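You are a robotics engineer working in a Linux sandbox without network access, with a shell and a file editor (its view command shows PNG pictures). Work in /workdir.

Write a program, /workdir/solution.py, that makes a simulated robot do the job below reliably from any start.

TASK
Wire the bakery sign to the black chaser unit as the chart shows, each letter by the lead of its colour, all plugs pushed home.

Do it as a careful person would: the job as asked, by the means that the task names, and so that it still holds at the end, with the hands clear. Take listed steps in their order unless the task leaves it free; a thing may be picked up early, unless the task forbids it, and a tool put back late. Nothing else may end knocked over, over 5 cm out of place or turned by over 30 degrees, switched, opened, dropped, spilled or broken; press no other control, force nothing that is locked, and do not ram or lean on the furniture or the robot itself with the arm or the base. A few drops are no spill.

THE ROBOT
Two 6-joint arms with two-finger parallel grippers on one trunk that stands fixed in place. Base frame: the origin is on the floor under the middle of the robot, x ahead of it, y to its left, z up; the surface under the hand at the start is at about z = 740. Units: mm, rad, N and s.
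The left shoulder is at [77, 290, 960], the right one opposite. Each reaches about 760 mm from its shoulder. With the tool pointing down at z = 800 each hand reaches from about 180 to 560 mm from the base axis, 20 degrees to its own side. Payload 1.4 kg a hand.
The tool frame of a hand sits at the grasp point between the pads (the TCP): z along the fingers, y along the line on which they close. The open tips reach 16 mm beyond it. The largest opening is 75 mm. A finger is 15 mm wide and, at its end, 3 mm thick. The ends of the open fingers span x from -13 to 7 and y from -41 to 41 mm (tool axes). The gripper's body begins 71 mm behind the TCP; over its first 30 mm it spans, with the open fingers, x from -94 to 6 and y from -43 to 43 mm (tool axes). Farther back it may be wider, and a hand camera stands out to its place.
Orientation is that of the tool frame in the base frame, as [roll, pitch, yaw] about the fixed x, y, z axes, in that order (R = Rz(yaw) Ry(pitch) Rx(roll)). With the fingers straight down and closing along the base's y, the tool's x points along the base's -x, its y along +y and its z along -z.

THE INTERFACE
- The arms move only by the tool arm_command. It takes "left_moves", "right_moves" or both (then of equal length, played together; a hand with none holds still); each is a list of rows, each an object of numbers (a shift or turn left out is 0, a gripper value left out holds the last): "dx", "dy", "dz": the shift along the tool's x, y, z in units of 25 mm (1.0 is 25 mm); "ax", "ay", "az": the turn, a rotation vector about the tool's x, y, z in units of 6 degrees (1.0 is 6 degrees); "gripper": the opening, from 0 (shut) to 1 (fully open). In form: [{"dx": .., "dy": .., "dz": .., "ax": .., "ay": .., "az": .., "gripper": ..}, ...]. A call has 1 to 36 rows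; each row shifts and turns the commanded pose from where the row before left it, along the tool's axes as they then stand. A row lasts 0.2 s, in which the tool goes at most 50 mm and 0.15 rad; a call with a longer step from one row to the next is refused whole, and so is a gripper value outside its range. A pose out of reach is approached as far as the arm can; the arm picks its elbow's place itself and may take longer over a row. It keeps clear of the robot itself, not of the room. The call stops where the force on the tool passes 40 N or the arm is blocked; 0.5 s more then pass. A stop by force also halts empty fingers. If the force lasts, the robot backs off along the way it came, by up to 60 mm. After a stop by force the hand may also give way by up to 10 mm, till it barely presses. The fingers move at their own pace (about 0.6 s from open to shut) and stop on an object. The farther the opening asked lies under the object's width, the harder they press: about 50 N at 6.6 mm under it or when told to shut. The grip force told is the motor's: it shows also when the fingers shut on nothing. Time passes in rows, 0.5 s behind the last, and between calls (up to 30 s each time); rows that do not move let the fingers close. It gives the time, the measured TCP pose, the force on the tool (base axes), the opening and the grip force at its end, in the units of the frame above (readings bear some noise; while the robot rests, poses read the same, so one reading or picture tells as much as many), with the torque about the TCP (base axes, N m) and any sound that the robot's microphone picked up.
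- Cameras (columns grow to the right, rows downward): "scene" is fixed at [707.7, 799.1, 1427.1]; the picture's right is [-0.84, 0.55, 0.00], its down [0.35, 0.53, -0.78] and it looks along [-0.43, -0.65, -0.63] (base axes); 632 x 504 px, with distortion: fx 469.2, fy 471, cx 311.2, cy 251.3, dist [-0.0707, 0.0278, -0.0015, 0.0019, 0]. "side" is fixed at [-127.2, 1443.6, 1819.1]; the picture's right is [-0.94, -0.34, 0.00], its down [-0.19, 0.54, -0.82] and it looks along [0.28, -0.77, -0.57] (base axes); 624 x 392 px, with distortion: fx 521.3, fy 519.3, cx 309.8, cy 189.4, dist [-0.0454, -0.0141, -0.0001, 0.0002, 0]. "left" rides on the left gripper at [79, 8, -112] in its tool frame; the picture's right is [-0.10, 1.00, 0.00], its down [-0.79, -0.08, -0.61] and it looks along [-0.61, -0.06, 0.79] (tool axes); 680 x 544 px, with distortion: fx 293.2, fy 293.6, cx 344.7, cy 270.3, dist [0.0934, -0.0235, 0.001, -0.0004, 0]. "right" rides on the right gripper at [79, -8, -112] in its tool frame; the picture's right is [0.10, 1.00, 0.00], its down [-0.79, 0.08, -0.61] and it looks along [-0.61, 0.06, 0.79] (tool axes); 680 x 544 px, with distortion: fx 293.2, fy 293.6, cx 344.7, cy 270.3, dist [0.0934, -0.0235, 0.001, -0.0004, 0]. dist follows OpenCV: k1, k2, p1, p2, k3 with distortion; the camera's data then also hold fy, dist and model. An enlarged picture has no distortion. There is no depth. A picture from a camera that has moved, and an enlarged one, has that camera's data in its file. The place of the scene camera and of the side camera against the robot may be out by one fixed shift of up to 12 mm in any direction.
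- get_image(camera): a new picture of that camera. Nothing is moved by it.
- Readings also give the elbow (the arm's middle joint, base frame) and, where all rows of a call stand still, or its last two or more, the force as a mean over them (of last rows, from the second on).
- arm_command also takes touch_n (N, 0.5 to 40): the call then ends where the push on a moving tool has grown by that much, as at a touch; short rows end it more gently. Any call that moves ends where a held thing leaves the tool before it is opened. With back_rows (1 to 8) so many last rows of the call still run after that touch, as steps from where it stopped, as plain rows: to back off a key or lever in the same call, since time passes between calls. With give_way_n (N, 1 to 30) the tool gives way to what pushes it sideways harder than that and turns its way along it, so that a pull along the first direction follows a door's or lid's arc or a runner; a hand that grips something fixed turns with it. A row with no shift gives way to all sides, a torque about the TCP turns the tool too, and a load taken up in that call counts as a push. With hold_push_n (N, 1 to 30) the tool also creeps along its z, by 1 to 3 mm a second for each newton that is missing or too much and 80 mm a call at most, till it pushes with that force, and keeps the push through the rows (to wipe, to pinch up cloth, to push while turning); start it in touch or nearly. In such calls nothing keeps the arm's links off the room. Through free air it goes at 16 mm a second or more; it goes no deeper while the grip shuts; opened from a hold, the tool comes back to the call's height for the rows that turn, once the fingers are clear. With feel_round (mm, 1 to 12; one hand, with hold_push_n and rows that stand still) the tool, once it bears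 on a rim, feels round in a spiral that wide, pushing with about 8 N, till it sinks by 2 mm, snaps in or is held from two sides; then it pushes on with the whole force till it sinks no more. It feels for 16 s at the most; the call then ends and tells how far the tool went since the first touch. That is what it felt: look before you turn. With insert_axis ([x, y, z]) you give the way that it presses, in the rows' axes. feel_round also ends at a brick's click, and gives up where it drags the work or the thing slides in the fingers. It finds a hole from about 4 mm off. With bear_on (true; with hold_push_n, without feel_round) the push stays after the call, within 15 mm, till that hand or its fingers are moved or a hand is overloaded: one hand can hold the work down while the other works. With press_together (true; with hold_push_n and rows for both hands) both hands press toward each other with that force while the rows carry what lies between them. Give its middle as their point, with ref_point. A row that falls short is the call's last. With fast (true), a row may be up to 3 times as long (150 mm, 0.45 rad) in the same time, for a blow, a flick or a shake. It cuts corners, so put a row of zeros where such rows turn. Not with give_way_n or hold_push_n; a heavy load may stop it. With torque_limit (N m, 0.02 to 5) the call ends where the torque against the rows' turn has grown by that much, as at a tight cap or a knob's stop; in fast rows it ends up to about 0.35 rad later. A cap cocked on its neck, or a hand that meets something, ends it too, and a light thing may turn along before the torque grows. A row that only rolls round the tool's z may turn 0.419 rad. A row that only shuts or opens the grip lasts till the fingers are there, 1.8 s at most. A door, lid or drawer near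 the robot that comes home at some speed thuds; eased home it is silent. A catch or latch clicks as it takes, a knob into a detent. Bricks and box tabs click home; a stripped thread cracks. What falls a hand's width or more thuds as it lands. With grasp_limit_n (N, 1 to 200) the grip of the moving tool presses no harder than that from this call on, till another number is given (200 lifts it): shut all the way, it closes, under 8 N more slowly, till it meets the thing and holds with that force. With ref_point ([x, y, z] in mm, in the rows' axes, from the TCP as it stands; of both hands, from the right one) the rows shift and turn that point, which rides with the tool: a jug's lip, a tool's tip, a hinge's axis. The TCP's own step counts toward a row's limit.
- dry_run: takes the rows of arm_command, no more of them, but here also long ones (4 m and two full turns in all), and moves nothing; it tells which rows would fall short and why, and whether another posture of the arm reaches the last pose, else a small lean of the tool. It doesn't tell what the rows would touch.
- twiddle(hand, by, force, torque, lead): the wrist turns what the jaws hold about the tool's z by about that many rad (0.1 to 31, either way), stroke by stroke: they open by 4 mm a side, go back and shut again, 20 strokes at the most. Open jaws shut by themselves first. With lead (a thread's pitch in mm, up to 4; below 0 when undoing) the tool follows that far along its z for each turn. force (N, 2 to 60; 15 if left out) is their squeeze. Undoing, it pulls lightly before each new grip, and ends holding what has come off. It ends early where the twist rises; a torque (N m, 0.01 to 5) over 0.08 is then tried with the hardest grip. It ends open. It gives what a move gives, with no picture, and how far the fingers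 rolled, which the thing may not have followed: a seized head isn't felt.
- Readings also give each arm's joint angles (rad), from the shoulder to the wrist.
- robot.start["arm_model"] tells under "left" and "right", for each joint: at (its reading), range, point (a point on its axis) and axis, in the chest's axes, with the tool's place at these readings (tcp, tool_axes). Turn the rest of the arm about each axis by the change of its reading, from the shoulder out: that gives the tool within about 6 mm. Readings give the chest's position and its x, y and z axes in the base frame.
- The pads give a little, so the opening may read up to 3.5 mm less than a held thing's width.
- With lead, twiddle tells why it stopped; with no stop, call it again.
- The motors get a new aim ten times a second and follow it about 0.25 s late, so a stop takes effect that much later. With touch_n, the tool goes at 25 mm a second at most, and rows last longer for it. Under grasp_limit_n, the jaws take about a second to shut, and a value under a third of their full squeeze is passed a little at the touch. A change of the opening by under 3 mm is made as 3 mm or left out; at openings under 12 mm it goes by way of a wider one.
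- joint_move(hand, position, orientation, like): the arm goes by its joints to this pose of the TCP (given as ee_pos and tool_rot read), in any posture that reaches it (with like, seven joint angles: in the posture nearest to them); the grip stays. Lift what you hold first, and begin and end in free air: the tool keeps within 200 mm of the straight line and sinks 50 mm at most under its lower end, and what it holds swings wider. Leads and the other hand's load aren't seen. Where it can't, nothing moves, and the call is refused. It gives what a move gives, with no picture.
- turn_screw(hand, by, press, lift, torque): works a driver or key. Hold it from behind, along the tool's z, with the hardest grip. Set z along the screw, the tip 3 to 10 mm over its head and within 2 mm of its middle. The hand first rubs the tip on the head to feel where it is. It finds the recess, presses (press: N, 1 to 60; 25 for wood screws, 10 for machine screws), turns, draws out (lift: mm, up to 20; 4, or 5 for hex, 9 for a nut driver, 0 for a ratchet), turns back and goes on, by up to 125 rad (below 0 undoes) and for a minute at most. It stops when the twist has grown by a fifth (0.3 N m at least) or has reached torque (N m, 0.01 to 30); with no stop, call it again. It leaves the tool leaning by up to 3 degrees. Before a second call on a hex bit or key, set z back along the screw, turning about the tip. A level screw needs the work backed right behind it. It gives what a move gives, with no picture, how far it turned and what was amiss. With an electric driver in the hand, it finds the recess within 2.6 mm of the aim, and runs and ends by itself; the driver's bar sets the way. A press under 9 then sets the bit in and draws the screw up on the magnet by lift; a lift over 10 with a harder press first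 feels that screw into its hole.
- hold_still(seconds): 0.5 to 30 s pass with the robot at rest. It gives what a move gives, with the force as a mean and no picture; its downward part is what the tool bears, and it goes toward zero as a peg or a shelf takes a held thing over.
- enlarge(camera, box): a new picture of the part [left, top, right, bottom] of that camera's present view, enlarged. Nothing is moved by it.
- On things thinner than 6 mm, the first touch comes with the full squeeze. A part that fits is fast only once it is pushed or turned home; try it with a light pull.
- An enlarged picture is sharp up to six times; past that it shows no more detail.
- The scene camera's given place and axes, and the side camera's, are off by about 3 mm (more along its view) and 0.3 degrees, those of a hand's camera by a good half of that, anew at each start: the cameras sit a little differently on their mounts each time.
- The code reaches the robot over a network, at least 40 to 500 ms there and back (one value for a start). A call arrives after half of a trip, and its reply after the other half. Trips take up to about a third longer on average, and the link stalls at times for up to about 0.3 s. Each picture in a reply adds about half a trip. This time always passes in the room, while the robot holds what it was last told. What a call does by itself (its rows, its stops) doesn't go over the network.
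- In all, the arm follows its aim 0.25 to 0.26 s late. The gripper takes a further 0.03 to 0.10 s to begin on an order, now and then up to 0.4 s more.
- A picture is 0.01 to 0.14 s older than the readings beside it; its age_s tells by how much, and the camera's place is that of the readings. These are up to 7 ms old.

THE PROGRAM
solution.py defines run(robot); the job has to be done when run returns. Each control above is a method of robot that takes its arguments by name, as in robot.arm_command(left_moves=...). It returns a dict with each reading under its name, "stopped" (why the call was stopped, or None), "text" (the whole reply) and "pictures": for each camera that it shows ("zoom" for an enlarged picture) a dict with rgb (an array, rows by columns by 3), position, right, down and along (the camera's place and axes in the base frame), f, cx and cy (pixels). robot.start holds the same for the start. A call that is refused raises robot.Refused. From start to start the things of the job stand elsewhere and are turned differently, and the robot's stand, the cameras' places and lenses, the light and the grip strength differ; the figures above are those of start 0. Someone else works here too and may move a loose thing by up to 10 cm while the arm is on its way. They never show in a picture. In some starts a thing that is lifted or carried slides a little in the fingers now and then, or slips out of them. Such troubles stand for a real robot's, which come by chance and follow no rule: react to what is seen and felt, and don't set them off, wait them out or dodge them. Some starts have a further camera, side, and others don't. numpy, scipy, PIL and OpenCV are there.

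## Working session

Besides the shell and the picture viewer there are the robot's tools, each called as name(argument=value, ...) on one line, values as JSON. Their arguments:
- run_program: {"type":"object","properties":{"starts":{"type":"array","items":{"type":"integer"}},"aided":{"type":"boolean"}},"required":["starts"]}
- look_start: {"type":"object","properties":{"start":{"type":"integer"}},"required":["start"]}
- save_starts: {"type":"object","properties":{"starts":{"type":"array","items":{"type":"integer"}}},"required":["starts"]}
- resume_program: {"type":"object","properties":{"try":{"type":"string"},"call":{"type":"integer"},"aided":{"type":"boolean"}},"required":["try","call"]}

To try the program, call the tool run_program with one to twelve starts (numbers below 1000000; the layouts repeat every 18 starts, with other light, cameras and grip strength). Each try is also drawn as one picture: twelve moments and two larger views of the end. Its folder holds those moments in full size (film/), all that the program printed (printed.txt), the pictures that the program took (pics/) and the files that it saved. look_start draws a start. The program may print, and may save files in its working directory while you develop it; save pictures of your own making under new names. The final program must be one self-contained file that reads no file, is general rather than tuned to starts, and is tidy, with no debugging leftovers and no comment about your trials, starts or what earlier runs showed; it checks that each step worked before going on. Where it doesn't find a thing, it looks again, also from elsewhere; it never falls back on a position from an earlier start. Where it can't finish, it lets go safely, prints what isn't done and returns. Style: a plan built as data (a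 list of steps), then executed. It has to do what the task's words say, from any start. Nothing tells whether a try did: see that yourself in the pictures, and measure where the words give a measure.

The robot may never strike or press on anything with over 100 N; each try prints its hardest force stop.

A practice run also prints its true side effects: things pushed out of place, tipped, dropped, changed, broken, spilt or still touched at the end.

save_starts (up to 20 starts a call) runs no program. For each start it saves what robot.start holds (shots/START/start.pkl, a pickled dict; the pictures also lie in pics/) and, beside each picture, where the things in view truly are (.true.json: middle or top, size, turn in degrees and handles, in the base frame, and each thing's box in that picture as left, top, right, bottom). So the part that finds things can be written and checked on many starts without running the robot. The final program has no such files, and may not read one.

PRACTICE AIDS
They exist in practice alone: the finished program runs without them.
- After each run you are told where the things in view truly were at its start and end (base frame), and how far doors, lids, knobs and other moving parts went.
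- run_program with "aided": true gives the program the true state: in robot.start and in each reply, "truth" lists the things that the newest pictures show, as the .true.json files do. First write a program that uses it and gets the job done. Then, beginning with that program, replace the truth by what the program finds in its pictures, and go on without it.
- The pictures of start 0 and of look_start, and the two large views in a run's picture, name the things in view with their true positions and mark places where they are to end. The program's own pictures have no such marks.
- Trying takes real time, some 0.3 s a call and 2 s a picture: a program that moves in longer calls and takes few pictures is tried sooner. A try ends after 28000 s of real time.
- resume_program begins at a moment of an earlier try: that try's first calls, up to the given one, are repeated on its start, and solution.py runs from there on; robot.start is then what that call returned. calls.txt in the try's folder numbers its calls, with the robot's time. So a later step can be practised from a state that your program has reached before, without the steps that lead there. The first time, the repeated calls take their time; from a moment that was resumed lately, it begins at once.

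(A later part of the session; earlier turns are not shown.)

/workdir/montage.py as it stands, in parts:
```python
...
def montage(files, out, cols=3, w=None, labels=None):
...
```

run_program(starts=[414,421,423,424,425,426])

```text
start 414: the program ran to its end; ended at 1034 s after 507 calls; force stops 0; side effects: none; picture: runs/047_start414/film.png
truly, at the start (base frame, mm): green jumper lead middle [465.0, -312.0, 743.0]; green barrel plug middle [313.0, -290.0, 746.0], turned -98.0 degrees; green barrel plug middle [617.0, -333.0, 746.0], turned -98.0 degrees; red jumper lead middle [444.0, 435.0, 743.0]; red barrel plug middle [296.0, 472.0, 746.0], turned -104.0 degrees; red barrel plug middle [593.0, 399.0, 746.0], turned -104.0 degrees; yellow jumper lead middle [346.0, -350.0, 743.0]; yellow barrel plug middle [193.0, -341.0, 746.0], turned -93.0 degrees; yellow barrel plug middle [499.0, -358.0, 746.0], turned -93.0 degrees; blue jumper lead middle [483.0, 293.0, 743.0]; blue barrel plug middle [330.0, 286.0, 746.0], turned -87.0 degrees; blue barrel plug middle [636.0, 302.0, 746.0], turned -87.0 degrees; white jumper lead middle [355.0, 350.0, 743.0]; white barrel plug middle [202.0, 345.0, 746.0], turned -88.0 degrees; white barrel plug middle [508.0, 356.0, 746.0], turned -88.0 degrees; orange jumper lead middle [431.0, -240.0, 743.0]
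truly, at the end (base frame, mm): green jumper lead middle [323.0, 208.0, 782.0]; green barrel plug middle [282.0, 140.0, 788.0], turned -11.0 degrees; green barrel plug middle [443.0, 245.0, 770.0], turned -90.0 degrees; red jumper lead middle [332.0, 104.0, 798.0]; red barrel plug middle [282.0, 101.0, 788.0], turned -179.0 degrees; red barrel plug middle [443.0, 163.0, 770.0], turned 145.0 degrees; yellow jumper lead middle [345.0, 50.0, 775.0]; yellow barrel plug middle [282.0, 60.0, 788.0], turned -17.0 degrees; yellow barrel plug middle [443.0, 81.0, 769.0], turned -90.0 degrees; blue jumper lead middle [342.0, -28.0, 781.0]; blue barrel plug middle [282.0, 20.0, 788.0], turned -172.0 degrees; blue barrel plug middle [443.0, -1.0, 770.0], turned -90.0 degrees; white jumper lead middle [328.0, -81.0, 780.0]; white barrel plug middle [282.0, -20.0, 788.0], turned -177.0 degrees; white barrel plug middle [443.0, -83.0, 770.0], turned -90.0 degrees; orange jumper lead middle [335.0, -91.0, 788.0]
All twelve plugs are home.

start 421: the program ran to its end; ended at 1065 s after 601 calls; force stops 0; side effects: none; picture: runs/047_start421/film.png
truly, at the start (base frame, mm): green jumper lead middle [539.0, -375.0, 743.0]; green barrel plug middle [388.0, -387.0, 746.0], turned -95.0 degrees; green barrel plug middle [690.0, -354.0, 746.0], turned -89.0 degrees; red jumper lead middle [410.0, 342.0, 743.0]; red barrel plug middle [257.0, 357.0, 746.0], turned -95.0 degrees; red barrel plug middle [562.0, 329.0, 746.0], turned -95.0 degrees; yellow jumper lead middle [432.0, -449.0, 743.0]; yellow barrel plug middle [280.0, -426.0, 746.0], turned -98.0 degrees; yellow barrel plug middle [584.0, -471.0, 746.0], turned -98.0 degrees; blue jumper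 lead middle [403.0, 233.0, 743.0]; blue barrel plug middle [250.0, 236.0, 746.0], turned -93.0 degrees; blue barrel plug middle [556.0, 241.0, 746.0], turned -85.0 degrees; white jumper lead middle [495.0, 248.0, 743.0]; white barrel plug middle [350.0, 296.0, 746.0], turned -108.0 degrees; white barrel plug middle [641.0, 200.0, 746.0], turned -109.0 degrees; orange jumper lead middle [436.0, -361.0, 744.0]
truly, at the end (base frame, mm): green jumper lead middle [374.0, 107.0, 780.0]; green barrel plug middle [332.0, 40.0, 788.0], turned -22.0 degrees; green barrel plug middle [493.0, 145.0, 770.0], turned -90.0 degrees; red jumper lead middle [388.0, 5.0, 783.0]; red barrel plug middle [331.0, 0.0, 789.0], turned -138.0 degrees; red barrel plug middle [493.0, 63.0, 770.0], turned 60.0 degrees; yellow jumper lead middle [386.0, 2.0, 781.0]; yellow barrel plug middle [493.0, -19.0, 770.0], turned 156.0 degrees; yellow barrel plug middle [332.0, -41.0, 788.0], turned 87.0 degrees; blue jumper lead middle [389.0, -74.0, 775.0]; blue barrel plug middle [332.0, -79.0, 788.0], turned -143.0 degrees; blue barrel plug middle [493.0, -101.0, 769.0], turned -90.0 degrees; white jumper lead middle [391.0, -138.0, 775.0]; white barrel plug middle [332.0, -120.0, 788.0], turned -147.0 degrees; white barrel plug middle [493.0, -183.0, 770.0], turned -91.0 degrees; orange jumper lead middle [391.0, -194.0, 782.0]
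plug the yellow lead into output 3: the right arm has no way to the socket
All twelve plugs are home.

start 423: the program ran to its end; ended at 972 s after 522 calls; force stops 0; side effects: none; picture: runs/047_start423/film.png
truly, at the start (base frame, mm): green jumper lead middle [547.0, -306.0, 748.0]; green barrel plug middle [405.0, -251.0, 746.0], turned 157.0 degrees; green barrel plug middle [697.0, -337.0, 746.0], turned -149.0 degrees; red jumper lead middle [489.0, 331.0, 743.0]; red barrel plug middle [343.0, 376.0, 747.0], turned -109.0 degrees; red barrel plug middle [638.0, 297.0, 746.0], turned -102.0 degrees; yellow jumper lead middle [444.0, -306.0, 743.0]; yellow barrel plug middle [299.0, -257.0, 746.0], turned -106.0 degrees; yellow barrel plug middle [591.0, -348.0, 746.0], turned -101.0 degrees; blue jumper lead middle [398.0, 275.0, 743.0]; blue barrel plug middle [245.0, 280.0, 746.0], turned -92.0 degrees; blue barrel plug middle [552.0, 272.0, 746.0], turned -92.0 degrees; white jumper lead middle [405.0, 357.0, 743.0]; white barrel plug middle [252.0, 361.0, 746.0], turned -93.0 degrees; white barrel plug middle [559.0, 357.0, 746.0], turned -91.0 degrees; orange jumper lead middle [426.0, -305.0, 744.0]
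truly, at the end (base frame, mm): green jumper lead middle [388.0, 136.0, 778.0]; green barrel plug middle [332.0, 90.0, 788.0], turned -126.0 degrees; green barrel plug middle [493.0, 195.0, 770.0], turned -90.0 degrees; red jumper lead middle [394.0, 57.0, 784.0]; red barrel plug middle [331.0, 50.0, 788.0], turned -148.0 degrees; red barrel plug middle [493.0, 113.0, 769.0], turned -4.0 degrees; yellow jumper lead middle [393.0, 37.0, 775.0]; yellow barrel plug middle [332.0, 10.0, 789.0], turned -42.0 degrees; yellow barrel plug middle [493.0, 31.0, 771.0], turned -89.0 degrees; blue jumper lead middle [390.0, -25.0, 776.0]; blue barrel plug middle [333.0, -30.0, 788.0], turned -141.0 degrees; blue barrel plug middle [493.0, -51.0, 770.0], turned -90.0 degrees; white jumper lead middle [390.0, -91.0, 775.0]; white barrel plug middle [331.0, -70.0, 788.0], turned -144.0 degrees; white barrel plug middle [493.0, -133.0, 770.0], turned -90.0 degrees; orange jumper lead middle [392.0, -145.0, 781.0]
All twelve plugs are home.

start 424: the program ran to its end; ended at 909 s after 501 calls; force stops 1, the hardest at 40 N; side effects: none; picture: runs/047_start424/film.png
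truly, at the start (base frame, mm): green jumper lead middle [510.0, -229.0, 743.0]; green barrel plug middle [359.0, -210.0, 746.0], turned -102.0 degrees; green barrel plug middle [662.0, -219.0, 746.0], turned -80.0 degrees; red jumper lead middle [475.0, 456.0, 743.0]; red barrel plug middle [323.0, 434.0, 746.0], turned -82.0 degrees; red barrel plug middle [627.0, 478.0, 746.0], turned -82.0 degrees; yellow jumper lead middle [540.0, -352.0, 743.0]; yellow barrel plug middle [388.0, -336.0, 746.0], turned -96.0 degrees; yellow barrel plug middle [693.0, -366.0, 746.0], turned -96.0 degrees; blue jumper lead middle [519.0, 328.0, 743.0]; blue barrel plug middle [366.0, 331.0, 746.0], turned -91.0 degrees; blue barrel plug middle [672.0, 326.0, 746.0], turned -91.0 degrees; white jumper lead middle [448.0, 380.0, 743.0]; white barrel plug middle [295.0, 395.0, 746.0], turned -95.0 degrees; white barrel plug middle [601.0, 367.0, 746.0], turned -95.0 degrees; orange jumper lead middle [486.0, -277.0, 743.0]
truly, at the end (base frame, mm): green jumper lead middle [447.0, 185.0, 786.0]; green barrel plug middle [382.0, 140.0, 788.0], turned -35.0 degrees; green barrel plug middle [543.0, 245.0, 770.0], turned 174.0 degrees; red jumper lead middle [440.0, 110.0, 779.0]; red barrel plug middle [381.0, 100.0, 789.0], turned -123.0 degrees; red barrel plug middle [543.0, 163.0, 770.0], turned 159.0 degrees; yellow jumper lead middle [439.0, 72.0, 775.0]; yellow barrel plug middle [382.0, 59.0, 788.0], turned -40.0 degrees; yellow barrel plug middle [543.0, 81.0, 770.0], turned 150.0 degrees; blue jumper lead middle [440.0, 21.0, 776.0]; blue barrel plug middle [382.0, 21.0, 788.0], turned -132.0 degrees; blue barrel plug middle [543.0, -1.0, 770.0], turned -90.0 degrees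; white jumper lead middle [441.0, -40.0, 775.0]; white barrel plug middle [381.0, -20.0, 788.0], turned -136.0 degrees; white barrel plug middle [543.0, -83.0, 770.0], turned -90.0 degrees; orange jumper lead middle [443.0, -98.0, 779.0]
All twelve plugs are home.

start 425: the program ran to its end; ended at 912 s after 540 calls; force stops 0; side effects: none; picture: runs/047_start425/film.png
truly, at the start (base frame, mm): green jumper lead middle [360.0, -296.0, 743.0]; green barrel plug middle [208.0, -288.0, 746.0], turned -89.0 degrees; green barrel plug middle [511.0, -321.0, 746.0], turned -103.0 degrees; red jumper lead middle [449.0, 412.0, 743.0]; red barrel plug middle [296.0, 399.0, 746.0], turned -85.0 degrees; red barrel plug middle [602.0, 426.0, 746.0], turned -85.0 degrees; yellow jumper lead middle [462.0, -286.0, 745.0]; yellow barrel plug middle [322.0, -346.0, 747.0], turned -64.0 degrees; yellow barrel plug middle [610.0, -251.0, 746.0], turned -86.0 degrees; blue jumper lead middle [392.0, 280.0, 743.0]; blue barrel plug middle [245.0, 235.0, 746.0], turned -73.0 degrees; blue barrel plug middle [538.0, 326.0, 746.0], turned -73.0 degrees; white jumper lead middle [343.0, 377.0, 743.0]; white barrel plug middle [190.0, 382.0, 746.0], turned -92.0 degrees; white barrel plug middle [497.0, 372.0, 746.0], turned -92.0 degrees; orange jumper lead middle [348.0, -245.0, 743.0]
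truly, at the end (base frame, mm): green jumper lead middle [323.0, 207.0, 780.0]; green barrel plug middle [282.0, 139.0, 788.0], turned -9.0 degrees; green barrel plug middle [443.0, 245.0, 770.0], turned -90.0 degrees; red jumper lead middle [340.0, 105.0, 782.0]; red barrel plug middle [282.0, 100.0, 789.0], turned -161.0 degrees; red barrel plug middle [443.0, 163.0, 770.0], turned 19.0 degrees; yellow jumper lead middle [343.0, 53.0, 776.0]; yellow barrel plug middle [282.0, 60.0, 788.0], turned 0.0 degrees; yellow barrel plug middle [443.0, 81.0, 770.0], turned -89.0 degrees; blue jumper lead middle [329.0, -20.0, 787.0]; blue barrel plug middle [283.0, 20.0, 789.0], turned -170.0 degrees; blue barrel plug middle [443.0, -1.0, 770.0], turned 15.0 degrees; white jumper lead middle [341.0, -48.0, 776.0]; white barrel plug middle [281.0, -20.0, 788.0], turned -159.0 degrees; white barrel plug middle [443.0, -83.0, 769.0], turned -90.0 degrees; orange jumper lead middle [341.0, -93.0, 781.0]
plug the white lead into output 5: the plug is not where it was
plug the white lead into output 5: the plug is not where it was
All twelve plugs are home.

start 426: the program ran to its end; ended at 949 s after 528 calls; force stops 0; side effects: none; picture: runs/047_start426/film.png
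truly, at the start (base frame, mm): green jumper lead middle [540.0, -296.0, 743.0]; green barrel plug middle [388.0, -282.0, 746.0], turned -95.0 degrees; green barrel plug middle [693.0, -309.0, 746.0], turned -95.0 degrees; red jumper lead middle [580.0, 373.0, 743.0]; red barrel plug middle [427.0, 382.0, 747.0], turned -86.0 degrees; red barrel plug middle [728.0, 338.0, 746.0], turned -108.0 degrees; yellow jumper lead middle [474.0, -355.0, 743.0]; yellow barrel plug middle [321.0, -368.0, 746.0], turned -85.0 degrees; yellow barrel plug middle [626.0, -342.0, 746.0], turned -85.0 degrees; blue jumper lead middle [472.0, 297.0, 743.0]; blue barrel plug middle [321.0, 276.0, 746.0], turned -81.0 degrees; blue barrel plug middle [624.0, 318.0, 746.0], turned -82.0 degrees; white jumper lead middle [452.0, 392.0, 743.0]; white barrel plug middle [318.0, 466.0, 746.0], turned -119.0 degrees; white barrel plug middle [592.0, 332.0, 746.0], turned -109.0 degrees; orange jumper lead middle [564.0, -237.0, 743.0]
truly, at the end (base frame, mm): green jumper lead middle [437.0, 175.0, 783.0]; green barrel plug middle [382.0, 140.0, 788.0], turned -148.0 degrees; green barrel plug middle [543.0, 245.0, 770.0], turned 90.0 degrees; red jumper lead middle [439.0, 112.0, 777.0]; red barrel plug middle [382.0, 100.0, 788.0], turned -124.0 degrees; red barrel plug middle [543.0, 163.0, 770.0], turned -76.0 degrees; yellow jumper lead middle [439.0, 68.0, 775.0]; yellow barrel plug middle [382.0, 60.0, 788.0], turned -42.0 degrees; yellow barrel plug middle [543.0, 81.0, 770.0], turned 40.0 degrees; blue jumper lead middle [440.0, 22.0, 780.0]; blue barrel plug middle [382.0, 21.0, 789.0], turned -132.0 degrees; blue barrel plug middle [543.0, -1.0, 770.0], turned 14.0 degrees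; white jumper lead middle [441.0, -39.0, 774.0]; white barrel plug middle [382.0, -20.0, 788.0], turned -137.0 degrees; white barrel plug middle [543.0, -83.0, 770.0], turned -90.0 degrees; orange jumper lead middle [442.0, -99.0, 779.0]
All twelve plugs are home.
```

```bash
cd /workdir && md5sum solution.py && ls runs/047_start414/pics | tail -30 | tr '\n' ' '; cat montage.py | head -20
```

```text
f3db00e6738cba2079851320a94c154e  solution.py
541_zoom.json 541_zoom.png 544_left.json 544_left.png 545_zoom.json 545_zoom.png 546_left.json 546_left.png 548_zoom.json 548_zoom.png 549_left.json 549_left.png 550_zoom.json 550_zoom.png 552_left.json 552_left.png 553_zoom.json 553_zoom.png 556_right.json 556_right.png 557_zoom.json 557_zoom.png 559_right.json 559_right.png 560_zoom.json 560_zoom.png 562_right.json 562_right.png 563_zoom.json 563_zoom.png import sys, cv2, numpy as np
def montage(files, out, cols=3, w=None, labels=None):
    ims=[cv2.imread(f) if isinstance(f,str) else f for f in files]
    ims=[i if i is not None else np.zeros((100,100,3),np.uint8) for i in ims]
    if w: ims=[cv2.resize(i,(w,int(i.shape[0]*w/i.shape[1])),interpolation=cv2.INTER_AREA if w<i.shape[1] else cv2.INTER_CUBIC) for i in ims]
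    H=max(i.shape[0] for i in ims); W=max(i.shape[1] for i in ims)
    rows=(len(ims)+cols-1)//cols
    M=np.zeros((rows*H,cols*W,3),np.uint8)
    for k,i in enumerate(ims):
        r,c=divmod(k,cols); M[r*H:r*H+i.shape[0],c*W:c*W+i.shape[1]]=i
        lab=labels[k] if labels else (files[k][-40:] if isinstance(files[k],str) else str(k))
        cv2.putText(M,lab,(c*W+4,r*H+14),0,0.45,(0,255,255),1)
    cv2.imwrite(out,M)
if __name__=='__main__':
    montage(sys.argv[4:],sys.argv[1],int(sys.argv[2]),int(sys.argv[3]) or None)
```

```bash
cd /workdir && cat > orange.py <<'E'
"""orange.py RUN -> v/m.png: the last close-ups of the orange plugs of each start of a run"""
import sys,glob,montage
ims=[];tags=[]
for d in sorted(glob.glob('runs/%s_start*'%sys.argv[1])):
    z=sorted(glob.glob(d+'/pics/*_zoom.png'),key=lambda f:int(f.split('/')[-1].split('_')[0]))
    for f in (z[-7],z[-1]): ims.append(f); tags.append(d.split('start')[1]+' '+f.split('/')[-1])
montage.montage(ims,'v/m.png',4,380,tags)
E
python3 orange.py 047
```

```text
(no output)
```

View /workdir/v/m.png

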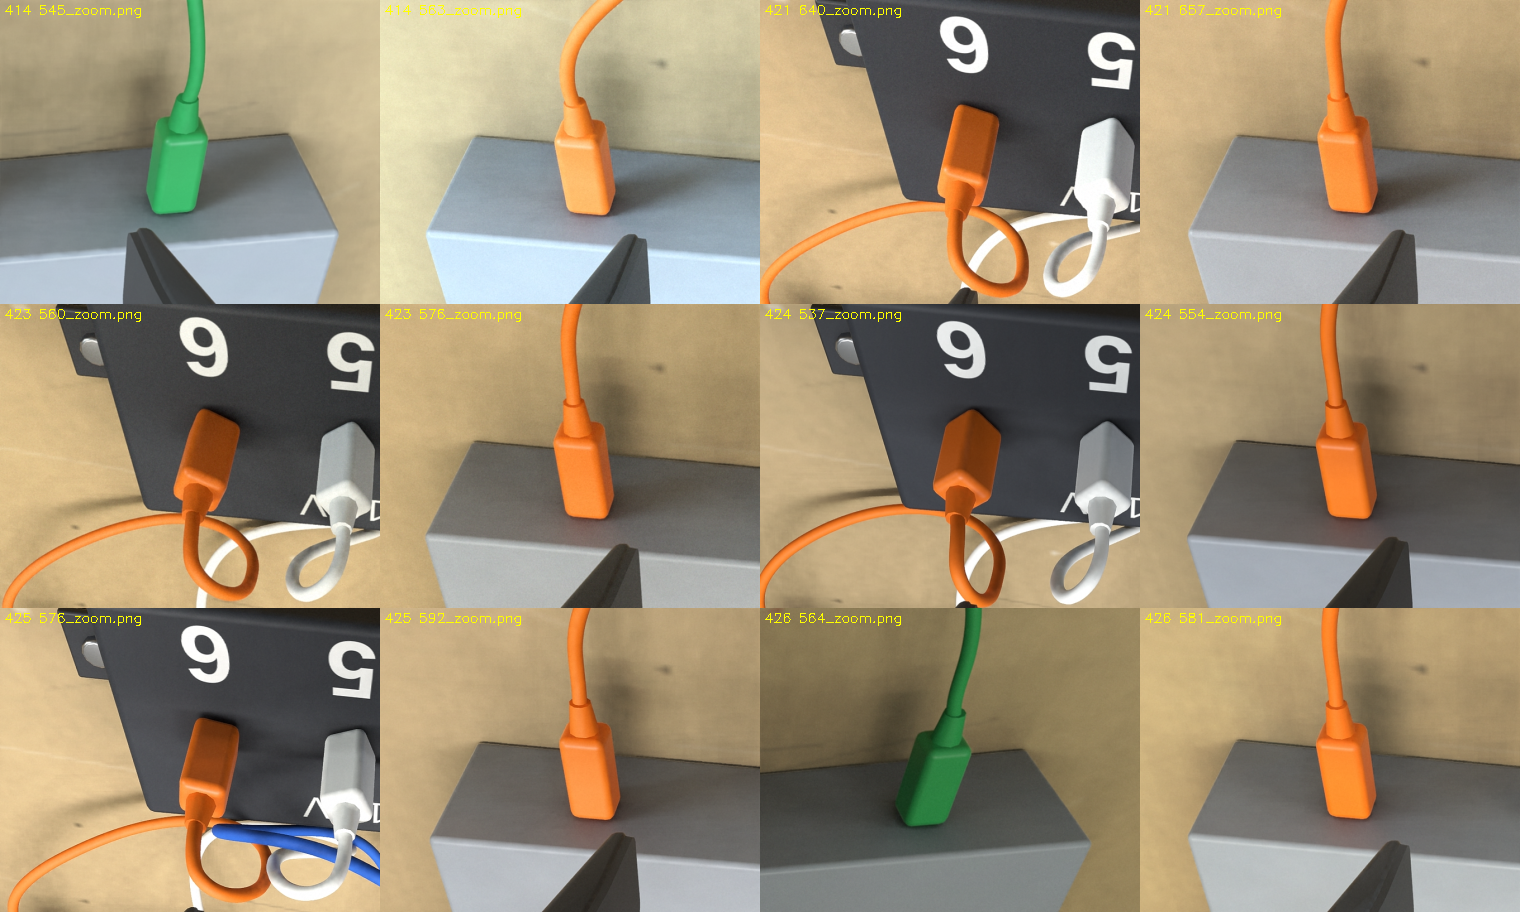

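```bash
cd /workdir && cat > orange.py <<'E'
"""orange.py RUN -> v/m.png: the last close-ups of the orange plugs of each start of a run"""
import sys,glob,montage,cv2,numpy as np
ims=[];tags=[]
for d in sorted(glob.glob('runs/%s_start*'%sys.argv[1])):
    if sys.argv[2:] and d.split('start')[1] not in sys.argv[2:]: continue
    z=sorted(glob.glob(d+'/pics/*_zoom.png'),key=lambda f:int(f.split('/')[-1].split('_')[0]))
    def chaser(f):
        im=cv2.imread(f).astype(float); h,w=im.shape[:2]; top=np.median(im[:h//4,w//2:].reshape(-1,3),axis=0)
        return top[2]<1.15*top[0]
    for f in (next(f for f in z[::-1] if chaser(f)),z[-1]): ims.append(f); tags.append(d.split('start')[1]+' '+f.split('/')[-1])
montage.montage(ims,'v/m.png',4,380,tags)
E
python3 orange.py 047 414 426; cat runs/047_start425/printed.txt; grep -n -i "stop" runs/047_start424/calls.txt | head
```

```text
plug the white lead into output 5: the plug is not where it was
plug the white lead into output 5: the plug is not where it was
All twelve plugs are home.
```

View /workdir/v/m.png

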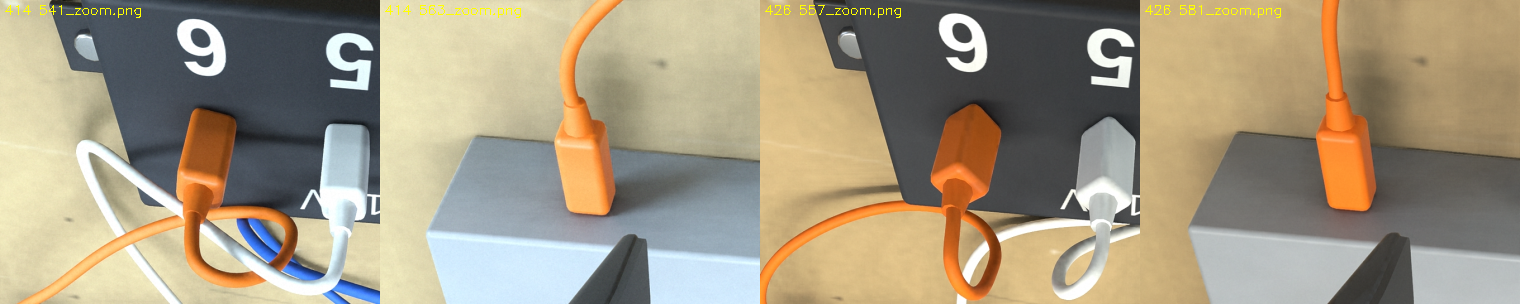

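run_program(starts=[507,517,518,519,520,521])

```text
start 507: the program ran to its end; ended at 902 s after 522 calls; force stops 0; side effects: none; picture: runs/048_start507/film.png
truly, at the start (base frame, mm): green jumper lead middle [557.0, -270.0, 745.0]; green barrel plug middle [412.0, -218.0, 746.0], turned -110.0 degrees; green barrel plug middle [705.0, -297.0, 746.0], turned -89.0 degrees; red jumper lead middle [558.0, 347.0, 743.0]; red barrel plug middle [413.0, 304.0, 746.0], turned -74.0 degrees; red barrel plug middle [708.0, 367.0, 746.0], turned -93.0 degrees; yellow jumper lead middle [445.0, -348.0, 743.0]; yellow barrel plug middle [292.0, -339.0, 746.0], turned -93.0 degrees; yellow barrel plug middle [598.0, -357.0, 746.0], turned -93.0 degrees; blue jumper lead middle [489.0, 320.0, 745.0]; blue barrel plug middle [337.0, 333.0, 746.0], turned -98.0 degrees; blue barrel plug middle [640.0, 332.0, 746.0], turned -77.0 degrees; white jumper lead middle [447.0, 427.0, 743.0]; white barrel plug middle [298.0, 463.0, 746.0], turned -104.0 degrees; white barrel plug middle [596.0, 391.0, 746.0], turned -104.0 degrees; orange jumper lead middle [574.0, -235.0, 743.0]
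truly, at the end (base frame, mm): green jumper lead middle [438.0, 175.0, 781.0]; green barrel plug middle [382.0, 140.0, 788.0], turned -131.0 degrees; green barrel plug middle [543.0, 245.0, 770.0], turned 90.0 degrees; red jumper lead middle [439.0, 105.0, 783.0]; red barrel plug middle [382.0, 100.0, 788.0], turned -137.0 degrees; red barrel plug middle [543.0, 163.0, 770.0], turned 129.0 degrees; yellow jumper lead middle [438.0, 69.0, 775.0]; yellow barrel plug middle [381.0, 60.0, 788.0], turned -41.0 degrees; yellow barrel plug middle [543.0, 81.0, 770.0], turned 90.0 degrees; blue jumper lead middle [441.0, 22.0, 777.0]; blue barrel plug middle [382.0, 21.0, 789.0], turned -130.0 degrees; blue barrel plug middle [543.0, -1.0, 770.0], turned -90.0 degrees; white jumper lead middle [441.0, -36.0, 775.0]; white barrel plug middle [381.0, -20.0, 788.0], turned -135.0 degrees; white barrel plug middle [543.0, -83.0, 770.0], turned -91.0 degrees; orange jumper lead middle [442.0, -99.0, 777.0]
All twelve plugs are home.

start 517: the program ran to its end; ended at 1012 s after 517 calls; force stops 1, the hardest at 40 N; side effects: none; picture: runs/048_start517/film.png
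truly, at the start (base frame, mm): green jumper lead middle [555.0, -178.0, 743.0]; green barrel plug middle [404.0, -150.0, 746.0], turned -100.0 degrees; green barrel plug middle [706.0, -204.0, 746.0], turned -100.0 degrees; red jumper lead middle [506.0, 476.0, 743.0]; red barrel plug middle [353.0, 485.0, 746.0], turned -93.0 degrees; red barrel plug middle [659.0, 468.0, 746.0], turned -93.0 degrees; yellow jumper lead middle [499.0, -303.0, 743.0]; yellow barrel plug middle [346.0, -315.0, 746.0], turned -85.0 degrees; yellow barrel plug middle [652.0, -290.0, 746.0], turned -85.0 degrees; blue jumper lead middle [474.0, 343.0, 743.0]; blue barrel plug middle [322.0, 320.0, 746.0], turned -81.0 degrees; blue barrel plug middle [625.0, 368.0, 746.0], turned -81.0 degrees; white jumper lead middle [476.0, 409.0, 743.0]; white barrel plug middle [323.0, 414.0, 746.0], turned -92.0 degrees; white barrel plug middle [630.0, 406.0, 746.0], turned -92.0 degrees; orange jumper lead middle [449.0, -221.0, 743.0]
truly, at the end (base frame, mm): green jumper lead middle [442.0, 220.0, 790.0]; green barrel plug middle [381.0, 191.0, 789.0], turned -154.0 degrees; green barrel plug middle [543.0, 295.0, 770.0], turned 176.0 degrees; red jumper lead middle [444.0, 154.0, 789.0]; red barrel plug middle [381.0, 150.0, 788.0], turned -131.0 degrees; red barrel plug middle [543.0, 213.0, 770.0], turned -47.0 degrees; yellow jumper lead middle [434.0, 151.0, 786.0]; yellow barrel plug middle [382.0, 110.0, 788.0], turned -37.0 degrees; yellow barrel plug middle [543.0, 131.0, 770.0], turned -172.0 degrees; blue jumper lead middle [440.0, 81.0, 787.0]; blue barrel plug middle [381.0, 70.0, 788.0], turned -126.0 degrees; blue barrel plug middle [543.0, 49.0, 770.0], turned -168.0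 degrees; white jumper lead middle [441.0, 12.0, 774.0]; white barrel plug middle [381.0, 30.0, 788.0], turned -132.0 degrees; white barrel plug middle [543.0, -33.0, 769.0], turned -90.0 degrees; orange jumper lead middle [443.0, -48.0, 779.0]
All twelve plugs are home.

start 518: the program ran to its end; ended at 1032 s after 526 calls; force stops 0; side effects: none; picture: runs/048_start518/film.png
truly, at the start (base frame, mm): green jumper lead middle [519.0, -202.0, 743.0]; green barrel plug middle [366.0, -190.0, 746.0], turned -94.0 degrees; green barrel plug middle [672.0, -212.0, 746.0], turned -94.0 degrees; red jumper lead middle [456.0, 520.0, 743.0]; red barrel plug middle [303.0, 525.0, 746.0], turned -92.0 degrees; red barrel plug middle [609.0, 517.0, 746.0], turned -92.0 degrees; yellow jumper lead middle [396.0, -256.0, 743.0]; yellow barrel plug middle [243.0, -264.0, 746.0], turned -87.0 degrees; yellow barrel plug middle [549.0, -246.0, 746.0], turned -87.0 degrees; blue jumper lead middle [399.0, 423.0, 743.0]; blue barrel plug middle [246.0, 423.0, 746.0], turned -90.0 degrees; blue barrel plug middle [552.0, 424.0, 746.0], turned -90.0 degrees; white jumper lead middle [536.0, 471.0, 743.0]; white barrel plug middle [385.0, 497.0, 746.0], turned -100.0 degrees; white barrel plug middle [687.0, 446.0, 746.0], turned -100.0 degrees; orange jumper lead middle [461.0, -138.0, 743.0]
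truly, at the end (base frame, mm): green jumper lead middle [396.0, 272.0, 782.0]; green barrel plug middle [331.0, 240.0, 788.0], turned -102.0 degrees; green barrel plug middle [493.0, 345.0, 770.0], turned 177.0 degrees; red jumper lead middle [392.0, 203.0, 791.0]; red barrel plug middle [332.0, 201.0, 788.0], turned -154.0 degrees; red barrel plug middle [493.0, 263.0, 770.0], turned 22.0 degrees; yellow jumper lead middle [384.0, 202.0, 788.0]; yellow barrel plug middle [332.0, 160.0, 788.0], turned -30.0 degrees; yellow barrel plug middle [493.0, 181.0, 770.0], turned -156.0 degrees; blue jumper lead middle [393.0, 129.0, 774.0]; blue barrel plug middle [333.0, 120.0, 788.0], turned -137.0 degrees; blue barrel plug middle [493.0, 99.0, 770.0], turned -90.0 degrees; white jumper lead middle [386.0, 35.0, 778.0]; white barrel plug middle [331.0, 81.0, 788.0], turned -157.0 degrees; white barrel plug middle [493.0, 17.0, 770.0], turned -90.0 degrees; orange jumper lead middle [390.0, 11.0, 787.0]
All twelve plugs are home.

start 519: the program ran to its end; ended at 939 s after 515 calls; force stops 0; side effects: none; picture: runs/048_start519/film.png
truly, at the start (base frame, mm): green jumper lead middle [408.0, -392.0, 743.0]; green barrel plug middle [255.0, -385.0, 746.0], turned -92.0 degrees; green barrel plug middle [561.0, -397.0, 746.0], turned -92.0 degrees; red jumper lead middle [486.0, 283.0, 743.0]; red barrel plug middle [336.0, 310.0, 746.0], turned -100.0 degrees; red barrel plug middle [639.0, 272.0, 746.0], turned -89.0 degrees; yellow jumper lead middle [417.0, -438.0, 743.0]; yellow barrel plug middle [265.0, -422.0, 746.0], turned -96.0 degrees; yellow barrel plug middle [570.0, -453.0, 746.0], turned -96.0 degrees; blue jumper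 lead middle [496.0, 216.0, 743.0]; blue barrel plug middle [343.0, 228.0, 746.0], turned -95.0 degrees; blue barrel plug middle [649.0, 204.0, 746.0], turned -95.0 degrees; white jumper lead middle [387.0, 337.0, 743.0]; white barrel plug middle [241.0, 383.0, 746.0], turned -108.0 degrees; white barrel plug middle [534.0, 296.0, 746.0], turned -104.0 degrees; orange jumper lead middle [506.0, -325.0, 743.0]
truly, at the end (base frame, mm): green jumper lead middle [388.0, 92.0, 776.0]; green barrel plug middle [332.0, 39.0, 788.0], turned -40.0 degrees; green barrel plug middle [493.0, 145.0, 770.0], turned -179.0 degrees; red jumper lead middle [393.0, 2.0, 786.0]; red barrel plug middle [333.0, 0.0, 788.0], turned -153.0 degrees; red barrel plug middle [492.0, 62.0, 770.0], turned 93.0 degrees; yellow jumper lead middle [396.0, -17.0, 777.0]; yellow barrel plug middle [332.0, -41.0, 789.0], turned -32.0 degrees; yellow barrel plug middle [493.0, -19.0, 771.0], turned -90.0 degrees; blue jumper lead middle [390.0, -74.0, 776.0]; blue barrel plug middle [333.0, -79.0, 788.0], turned -144.0 degrees; blue barrel plug middle [493.0, -101.0, 770.0], turned -90.0 degrees; white jumper lead middle [390.0, -140.0, 774.0]; white barrel plug middle [331.0, -120.0, 788.0], turned -148.0 degrees; white barrel plug middle [493.0, -183.0, 769.0], turned -91.0 degrees; orange jumper lead middle [394.0, -196.0, 780.0]
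All twelve plugs are home.

start 520: the program ran to its end; ended at 1394 s after 751 calls; force stops 7, the hardest at 40 N; side effects: none; picture: runs/048_start520/film.png
truly, at the start (base frame, mm): green jumper lead middle [590.0, -212.0, 743.0]; green barrel plug middle [442.0, -253.0, 746.0], turned -74.0 degrees; green barrel plug middle [737.0, -168.0, 746.0], turned -74.0 degrees; red jumper lead middle [460.0, 520.0, 743.0]; red barrel plug middle [306.0, 525.0, 746.0], turned -92.0 degrees; red barrel plug middle [613.0, 517.0, 746.0], turned -92.0 degrees; yellow jumper lead middle [535.0, -309.0, 743.0]; yellow barrel plug middle [382.0, -298.0, 746.0], turned -94.0 degrees; yellow barrel plug middle [688.0, -319.0, 746.0], turned -94.0 degrees; blue jumper lead middle [539.0, 394.0, 743.0]; blue barrel plug middle [387.0, 382.0, 746.0], turned -85.0 degrees; blue barrel plug middle [692.0, 407.0, 746.0], turned -85.0 degrees; white jumper lead middle [470.0, 449.0, 743.0]; white barrel plug middle [317.0, 441.0, 746.0], turned -87.0 degrees; white barrel plug middle [623.0, 458.0, 746.0], turned -87.0 degrees; orange jumper lead middle [445.0, -180.0, 743.0]
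truly, at the end (base frame, mm): green jumper lead middle [443.0, 221.0, 787.0]; green barrel plug middle [381.0, 190.0, 788.0], turned -138.0 degrees; green barrel plug middle [543.0, 295.0, 770.0], turned -157.0 degrees; red jumper lead middle [444.0, 157.0, 785.0]; red barrel plug middle [382.0, 150.0, 788.0], turned -114.0 degrees; red barrel plug middle [543.0, 213.0, 770.0], turned -173.0 degrees; yellow jumper lead middle [434.0, 150.0, 785.0]; yellow barrel plug middle [381.0, 110.0, 788.0], turned -37.0 degrees; yellow barrel plug middle [543.0, 131.0, 769.0], turned 165.0 degrees; blue jumper lead middle [439.0, 77.0, 777.0]; blue barrel plug middle [381.0, 70.0, 789.0], turned -124.0 degrees; blue barrel plug middle [543.0, 49.0, 770.0], turned -90.0 degrees; white jumper lead middle [465.0, 27.0, 793.0]; white barrel plug middle [382.0, 30.0, 789.0], turned -129.0 degrees; white barrel plug middle [543.0, -33.0, 770.0], turned -91.0 degrees; orange jumper lead middle [435.0, -70.0, 776.0]
plug the orange lead into output 6: the plug does not go in
plug the orange lead into output 6: the fingers did not close on the plug
All twelve plugs are home.

start 521: the program ran to its end; ended at 922 s after 534 calls; force stops 0; side effects: none; picture: runs/048_start521/film.png
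truly, at the start (base frame, mm): green jumper lead middle [526.0, -217.0, 745.0]; green barrel plug middle [388.0, -281.0, 747.0], turned -61.0 degrees; green barrel plug middle [674.0, -180.0, 746.0], turned -86.0 degrees; red jumper lead middle [492.0, 503.0, 744.0]; red barrel plug middle [346.0, 457.0, 747.0], turned -73.0 degrees; red barrel plug middle [637.0, 552.0, 746.0], turned -72.0 degrees; yellow jumper lead middle [518.0, -271.0, 743.0]; yellow barrel plug middle [371.0, -315.0, 746.0], turned -73.0 degrees; yellow barrel plug middle [665.0, -226.0, 746.0], turned -72.0 degrees; blue jumper lead middle [420.0, 372.0, 743.0]; blue barrel plug middle [267.0, 375.0, 746.0], turned -91.0 degrees; blue barrel plug middle [573.0, 369.0, 746.0], turned -91.0 degrees; white jumper lead middle [401.0, 476.0, 743.0]; white barrel plug middle [251.0, 509.0, 746.0], turned -102.0 degrees; white barrel plug middle [551.0, 443.0, 746.0], turned -102.0 degrees; orange jumper lead middle [439.0, -235.0, 743.0]
truly, at the end (base frame, mm): green jumper lead middle [391.0, 221.0, 787.0]; green barrel plug middle [332.0, 190.0, 789.0], turned -157.0 degrees; green barrel plug middle [493.0, 295.0, 770.0], turned 128.0 degrees; red jumper lead middle [390.0, 152.0, 792.0]; red barrel plug middle [332.0, 151.0, 789.0], turned -164.0 degrees; red barrel plug middle [493.0, 213.0, 770.0], turned 135.0 degrees; yellow jumper lead middle [381.0, 154.0, 789.0]; yellow barrel plug middle [332.0, 110.0, 788.0], turned -15.0 degrees; yellow barrel plug middle [493.0, 131.0, 770.0], turned -136.0 degrees; blue jumper lead middle [392.0, 39.0, 778.0]; blue barrel plug middle [333.0, 70.0, 788.0], turned -161.0 degrees; blue barrel plug middle [493.0, 49.0, 770.0], turned -89.0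 degrees; white jumper lead middle [376.0, -29.0, 780.0]; white barrel plug middle [332.0, 30.0, 789.0], turned -166.0 degrees; white barrel plug middle [493.0, -33.0, 769.0], turned -90.0 degrees; orange jumper lead middle [391.0, -45.0, 780.0]
All twelve plugs are home.
```

```bash
cd /workdir && md5sum solution.py && python3 orange.py 048 && ls runs/048_start520/pics/*_zoom.png | sed 's/.*\///; s/_zoom.png//' | tr '\n' ' '; grep -iv "^[0-9]* [0-9.]* s [a-z_]*$" runs/048_start520/calls.txt | head
```

```text
f3db00e6738cba2079851320a94c154e  solution.py
048 056 059 073 083 089 114 122 143 154 163 168 193 202 227 237 245 250 272 274 283 311 337 361 373 381 386 407 415 437 456 472 484 492 496 519 527 547 558 567 571 624 637 657 659 676 692 694 705 713 718 736 750 752 760 781 783 785 789 791 795 799 801 803 806 810 812 
```

View /workdir/v/m.png

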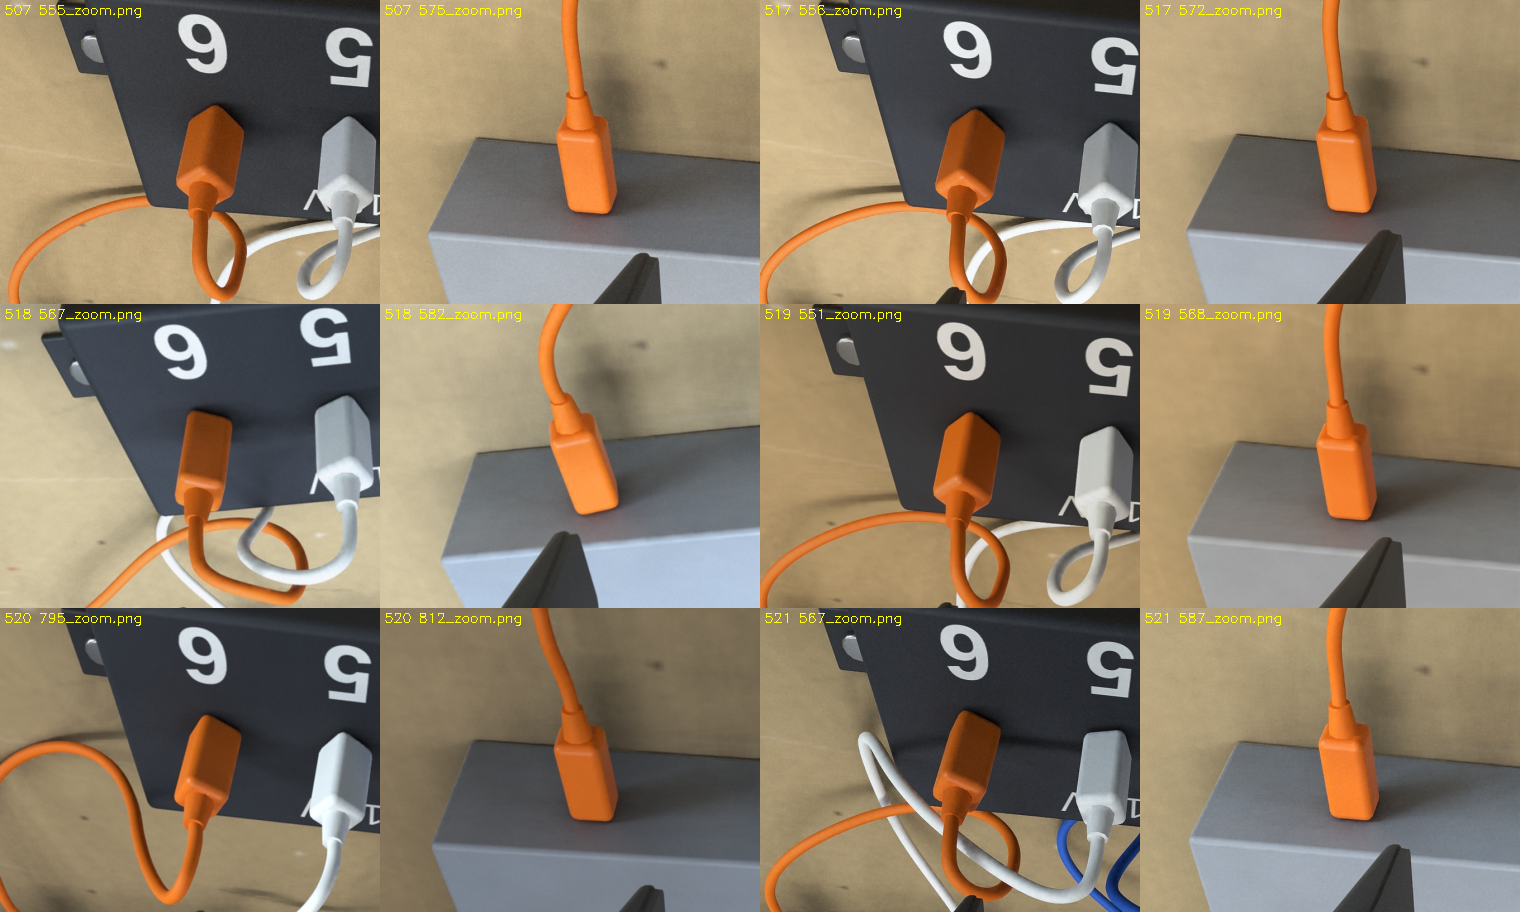

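View /workdir/runs/048_start520/film.png

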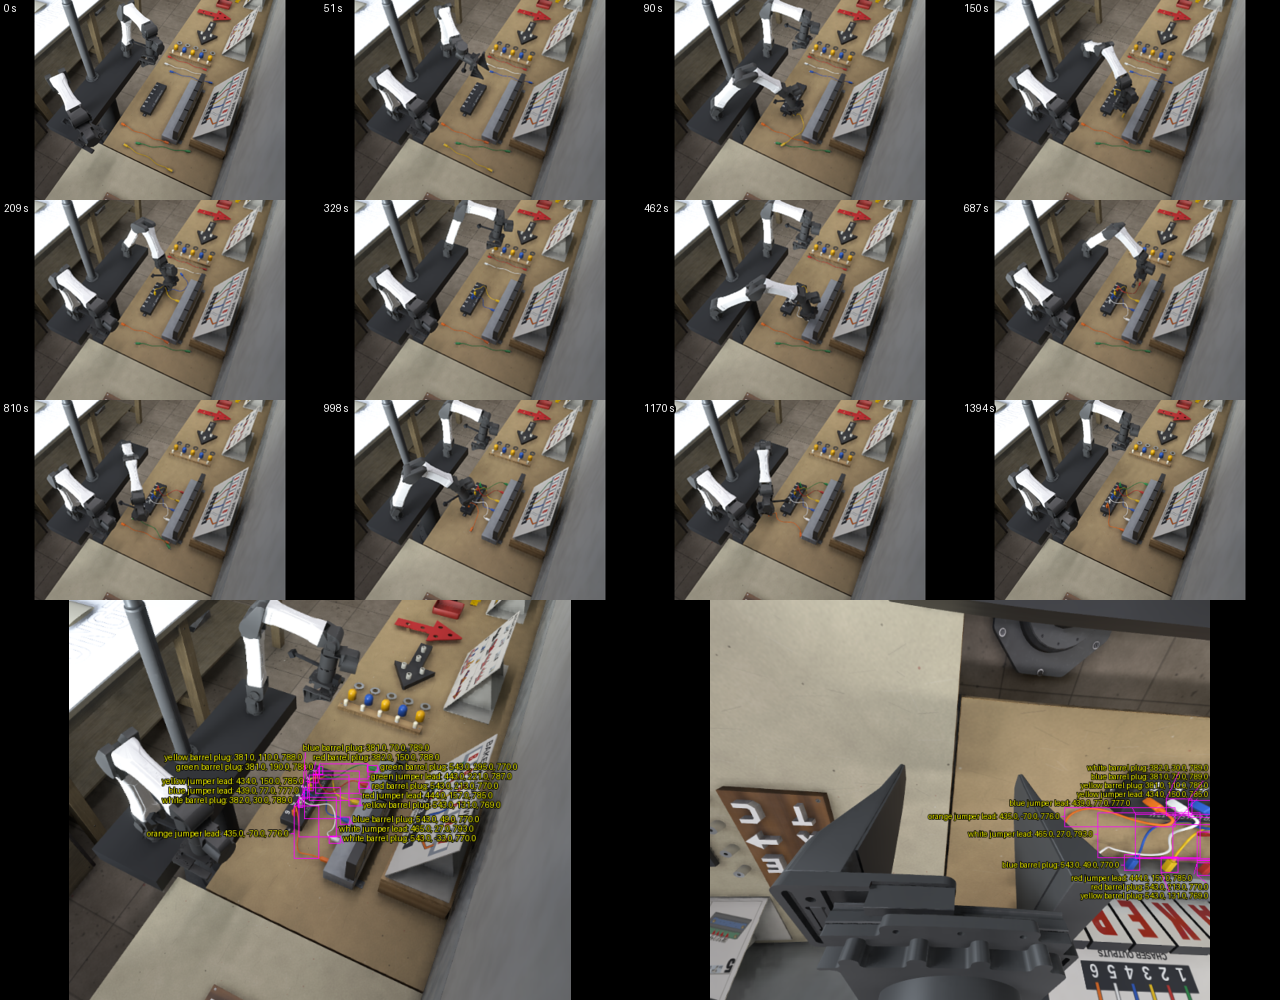

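```bash
cd /workdir && md5sum solution.py final1.py && wc -l solution.py && python3 -m py_compile solution.py && echo compiled && grep -nE "open\(|pickle|np\.load|imread|imwrite|truth|TODO|DEBUG" solution.py; ls runs | tail -14; for d in runs/047_* runs/048_*; do echo "== $d"; tail -n 12 $d/printed.txt; done
```

```text
f3db00e6738cba2079851320a94c154e  solution.py
f3db00e6738cba2079851320a94c154e  final1.py
1927 solution.py
compiled
046_start312
046_start314
047_start414
047_start421
047_start423
047_start424
047_start425
047_start426
048_start507
048_start517
048_start518
048_start519
048_start520
048_start521
== runs/047_start414
All twelve plugs are home.
== runs/047_start421
plug the yellow lead into output 3: the right arm has no way to the socket
All twelve plugs are home.
== runs/047_start423
All twelve plugs are home.
== runs/047_start424
All twelve plugs are home.
== runs/047_start425
plug the white lead into output 5: the plug is not where it was
plug the white lead into output 5: the plug is not where it was
All twelve plugs are home.
== runs/047_start426
All twelve plugs are home.
== runs/048_start507
All twelve plugs are home.
== runs/048_start517
All twelve plugs are home.
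== runs/048_start518
All twelve plugs are home.
== runs/048_start519
All twelve plugs are home.
== runs/048_start520
plug the orange lead into output 6: the plug does not go in
plug the orange lead into output 6: the fingers did not close on the plug
All twelve plugs are home.
== runs/048_start521
All twelve plugs are home.
```

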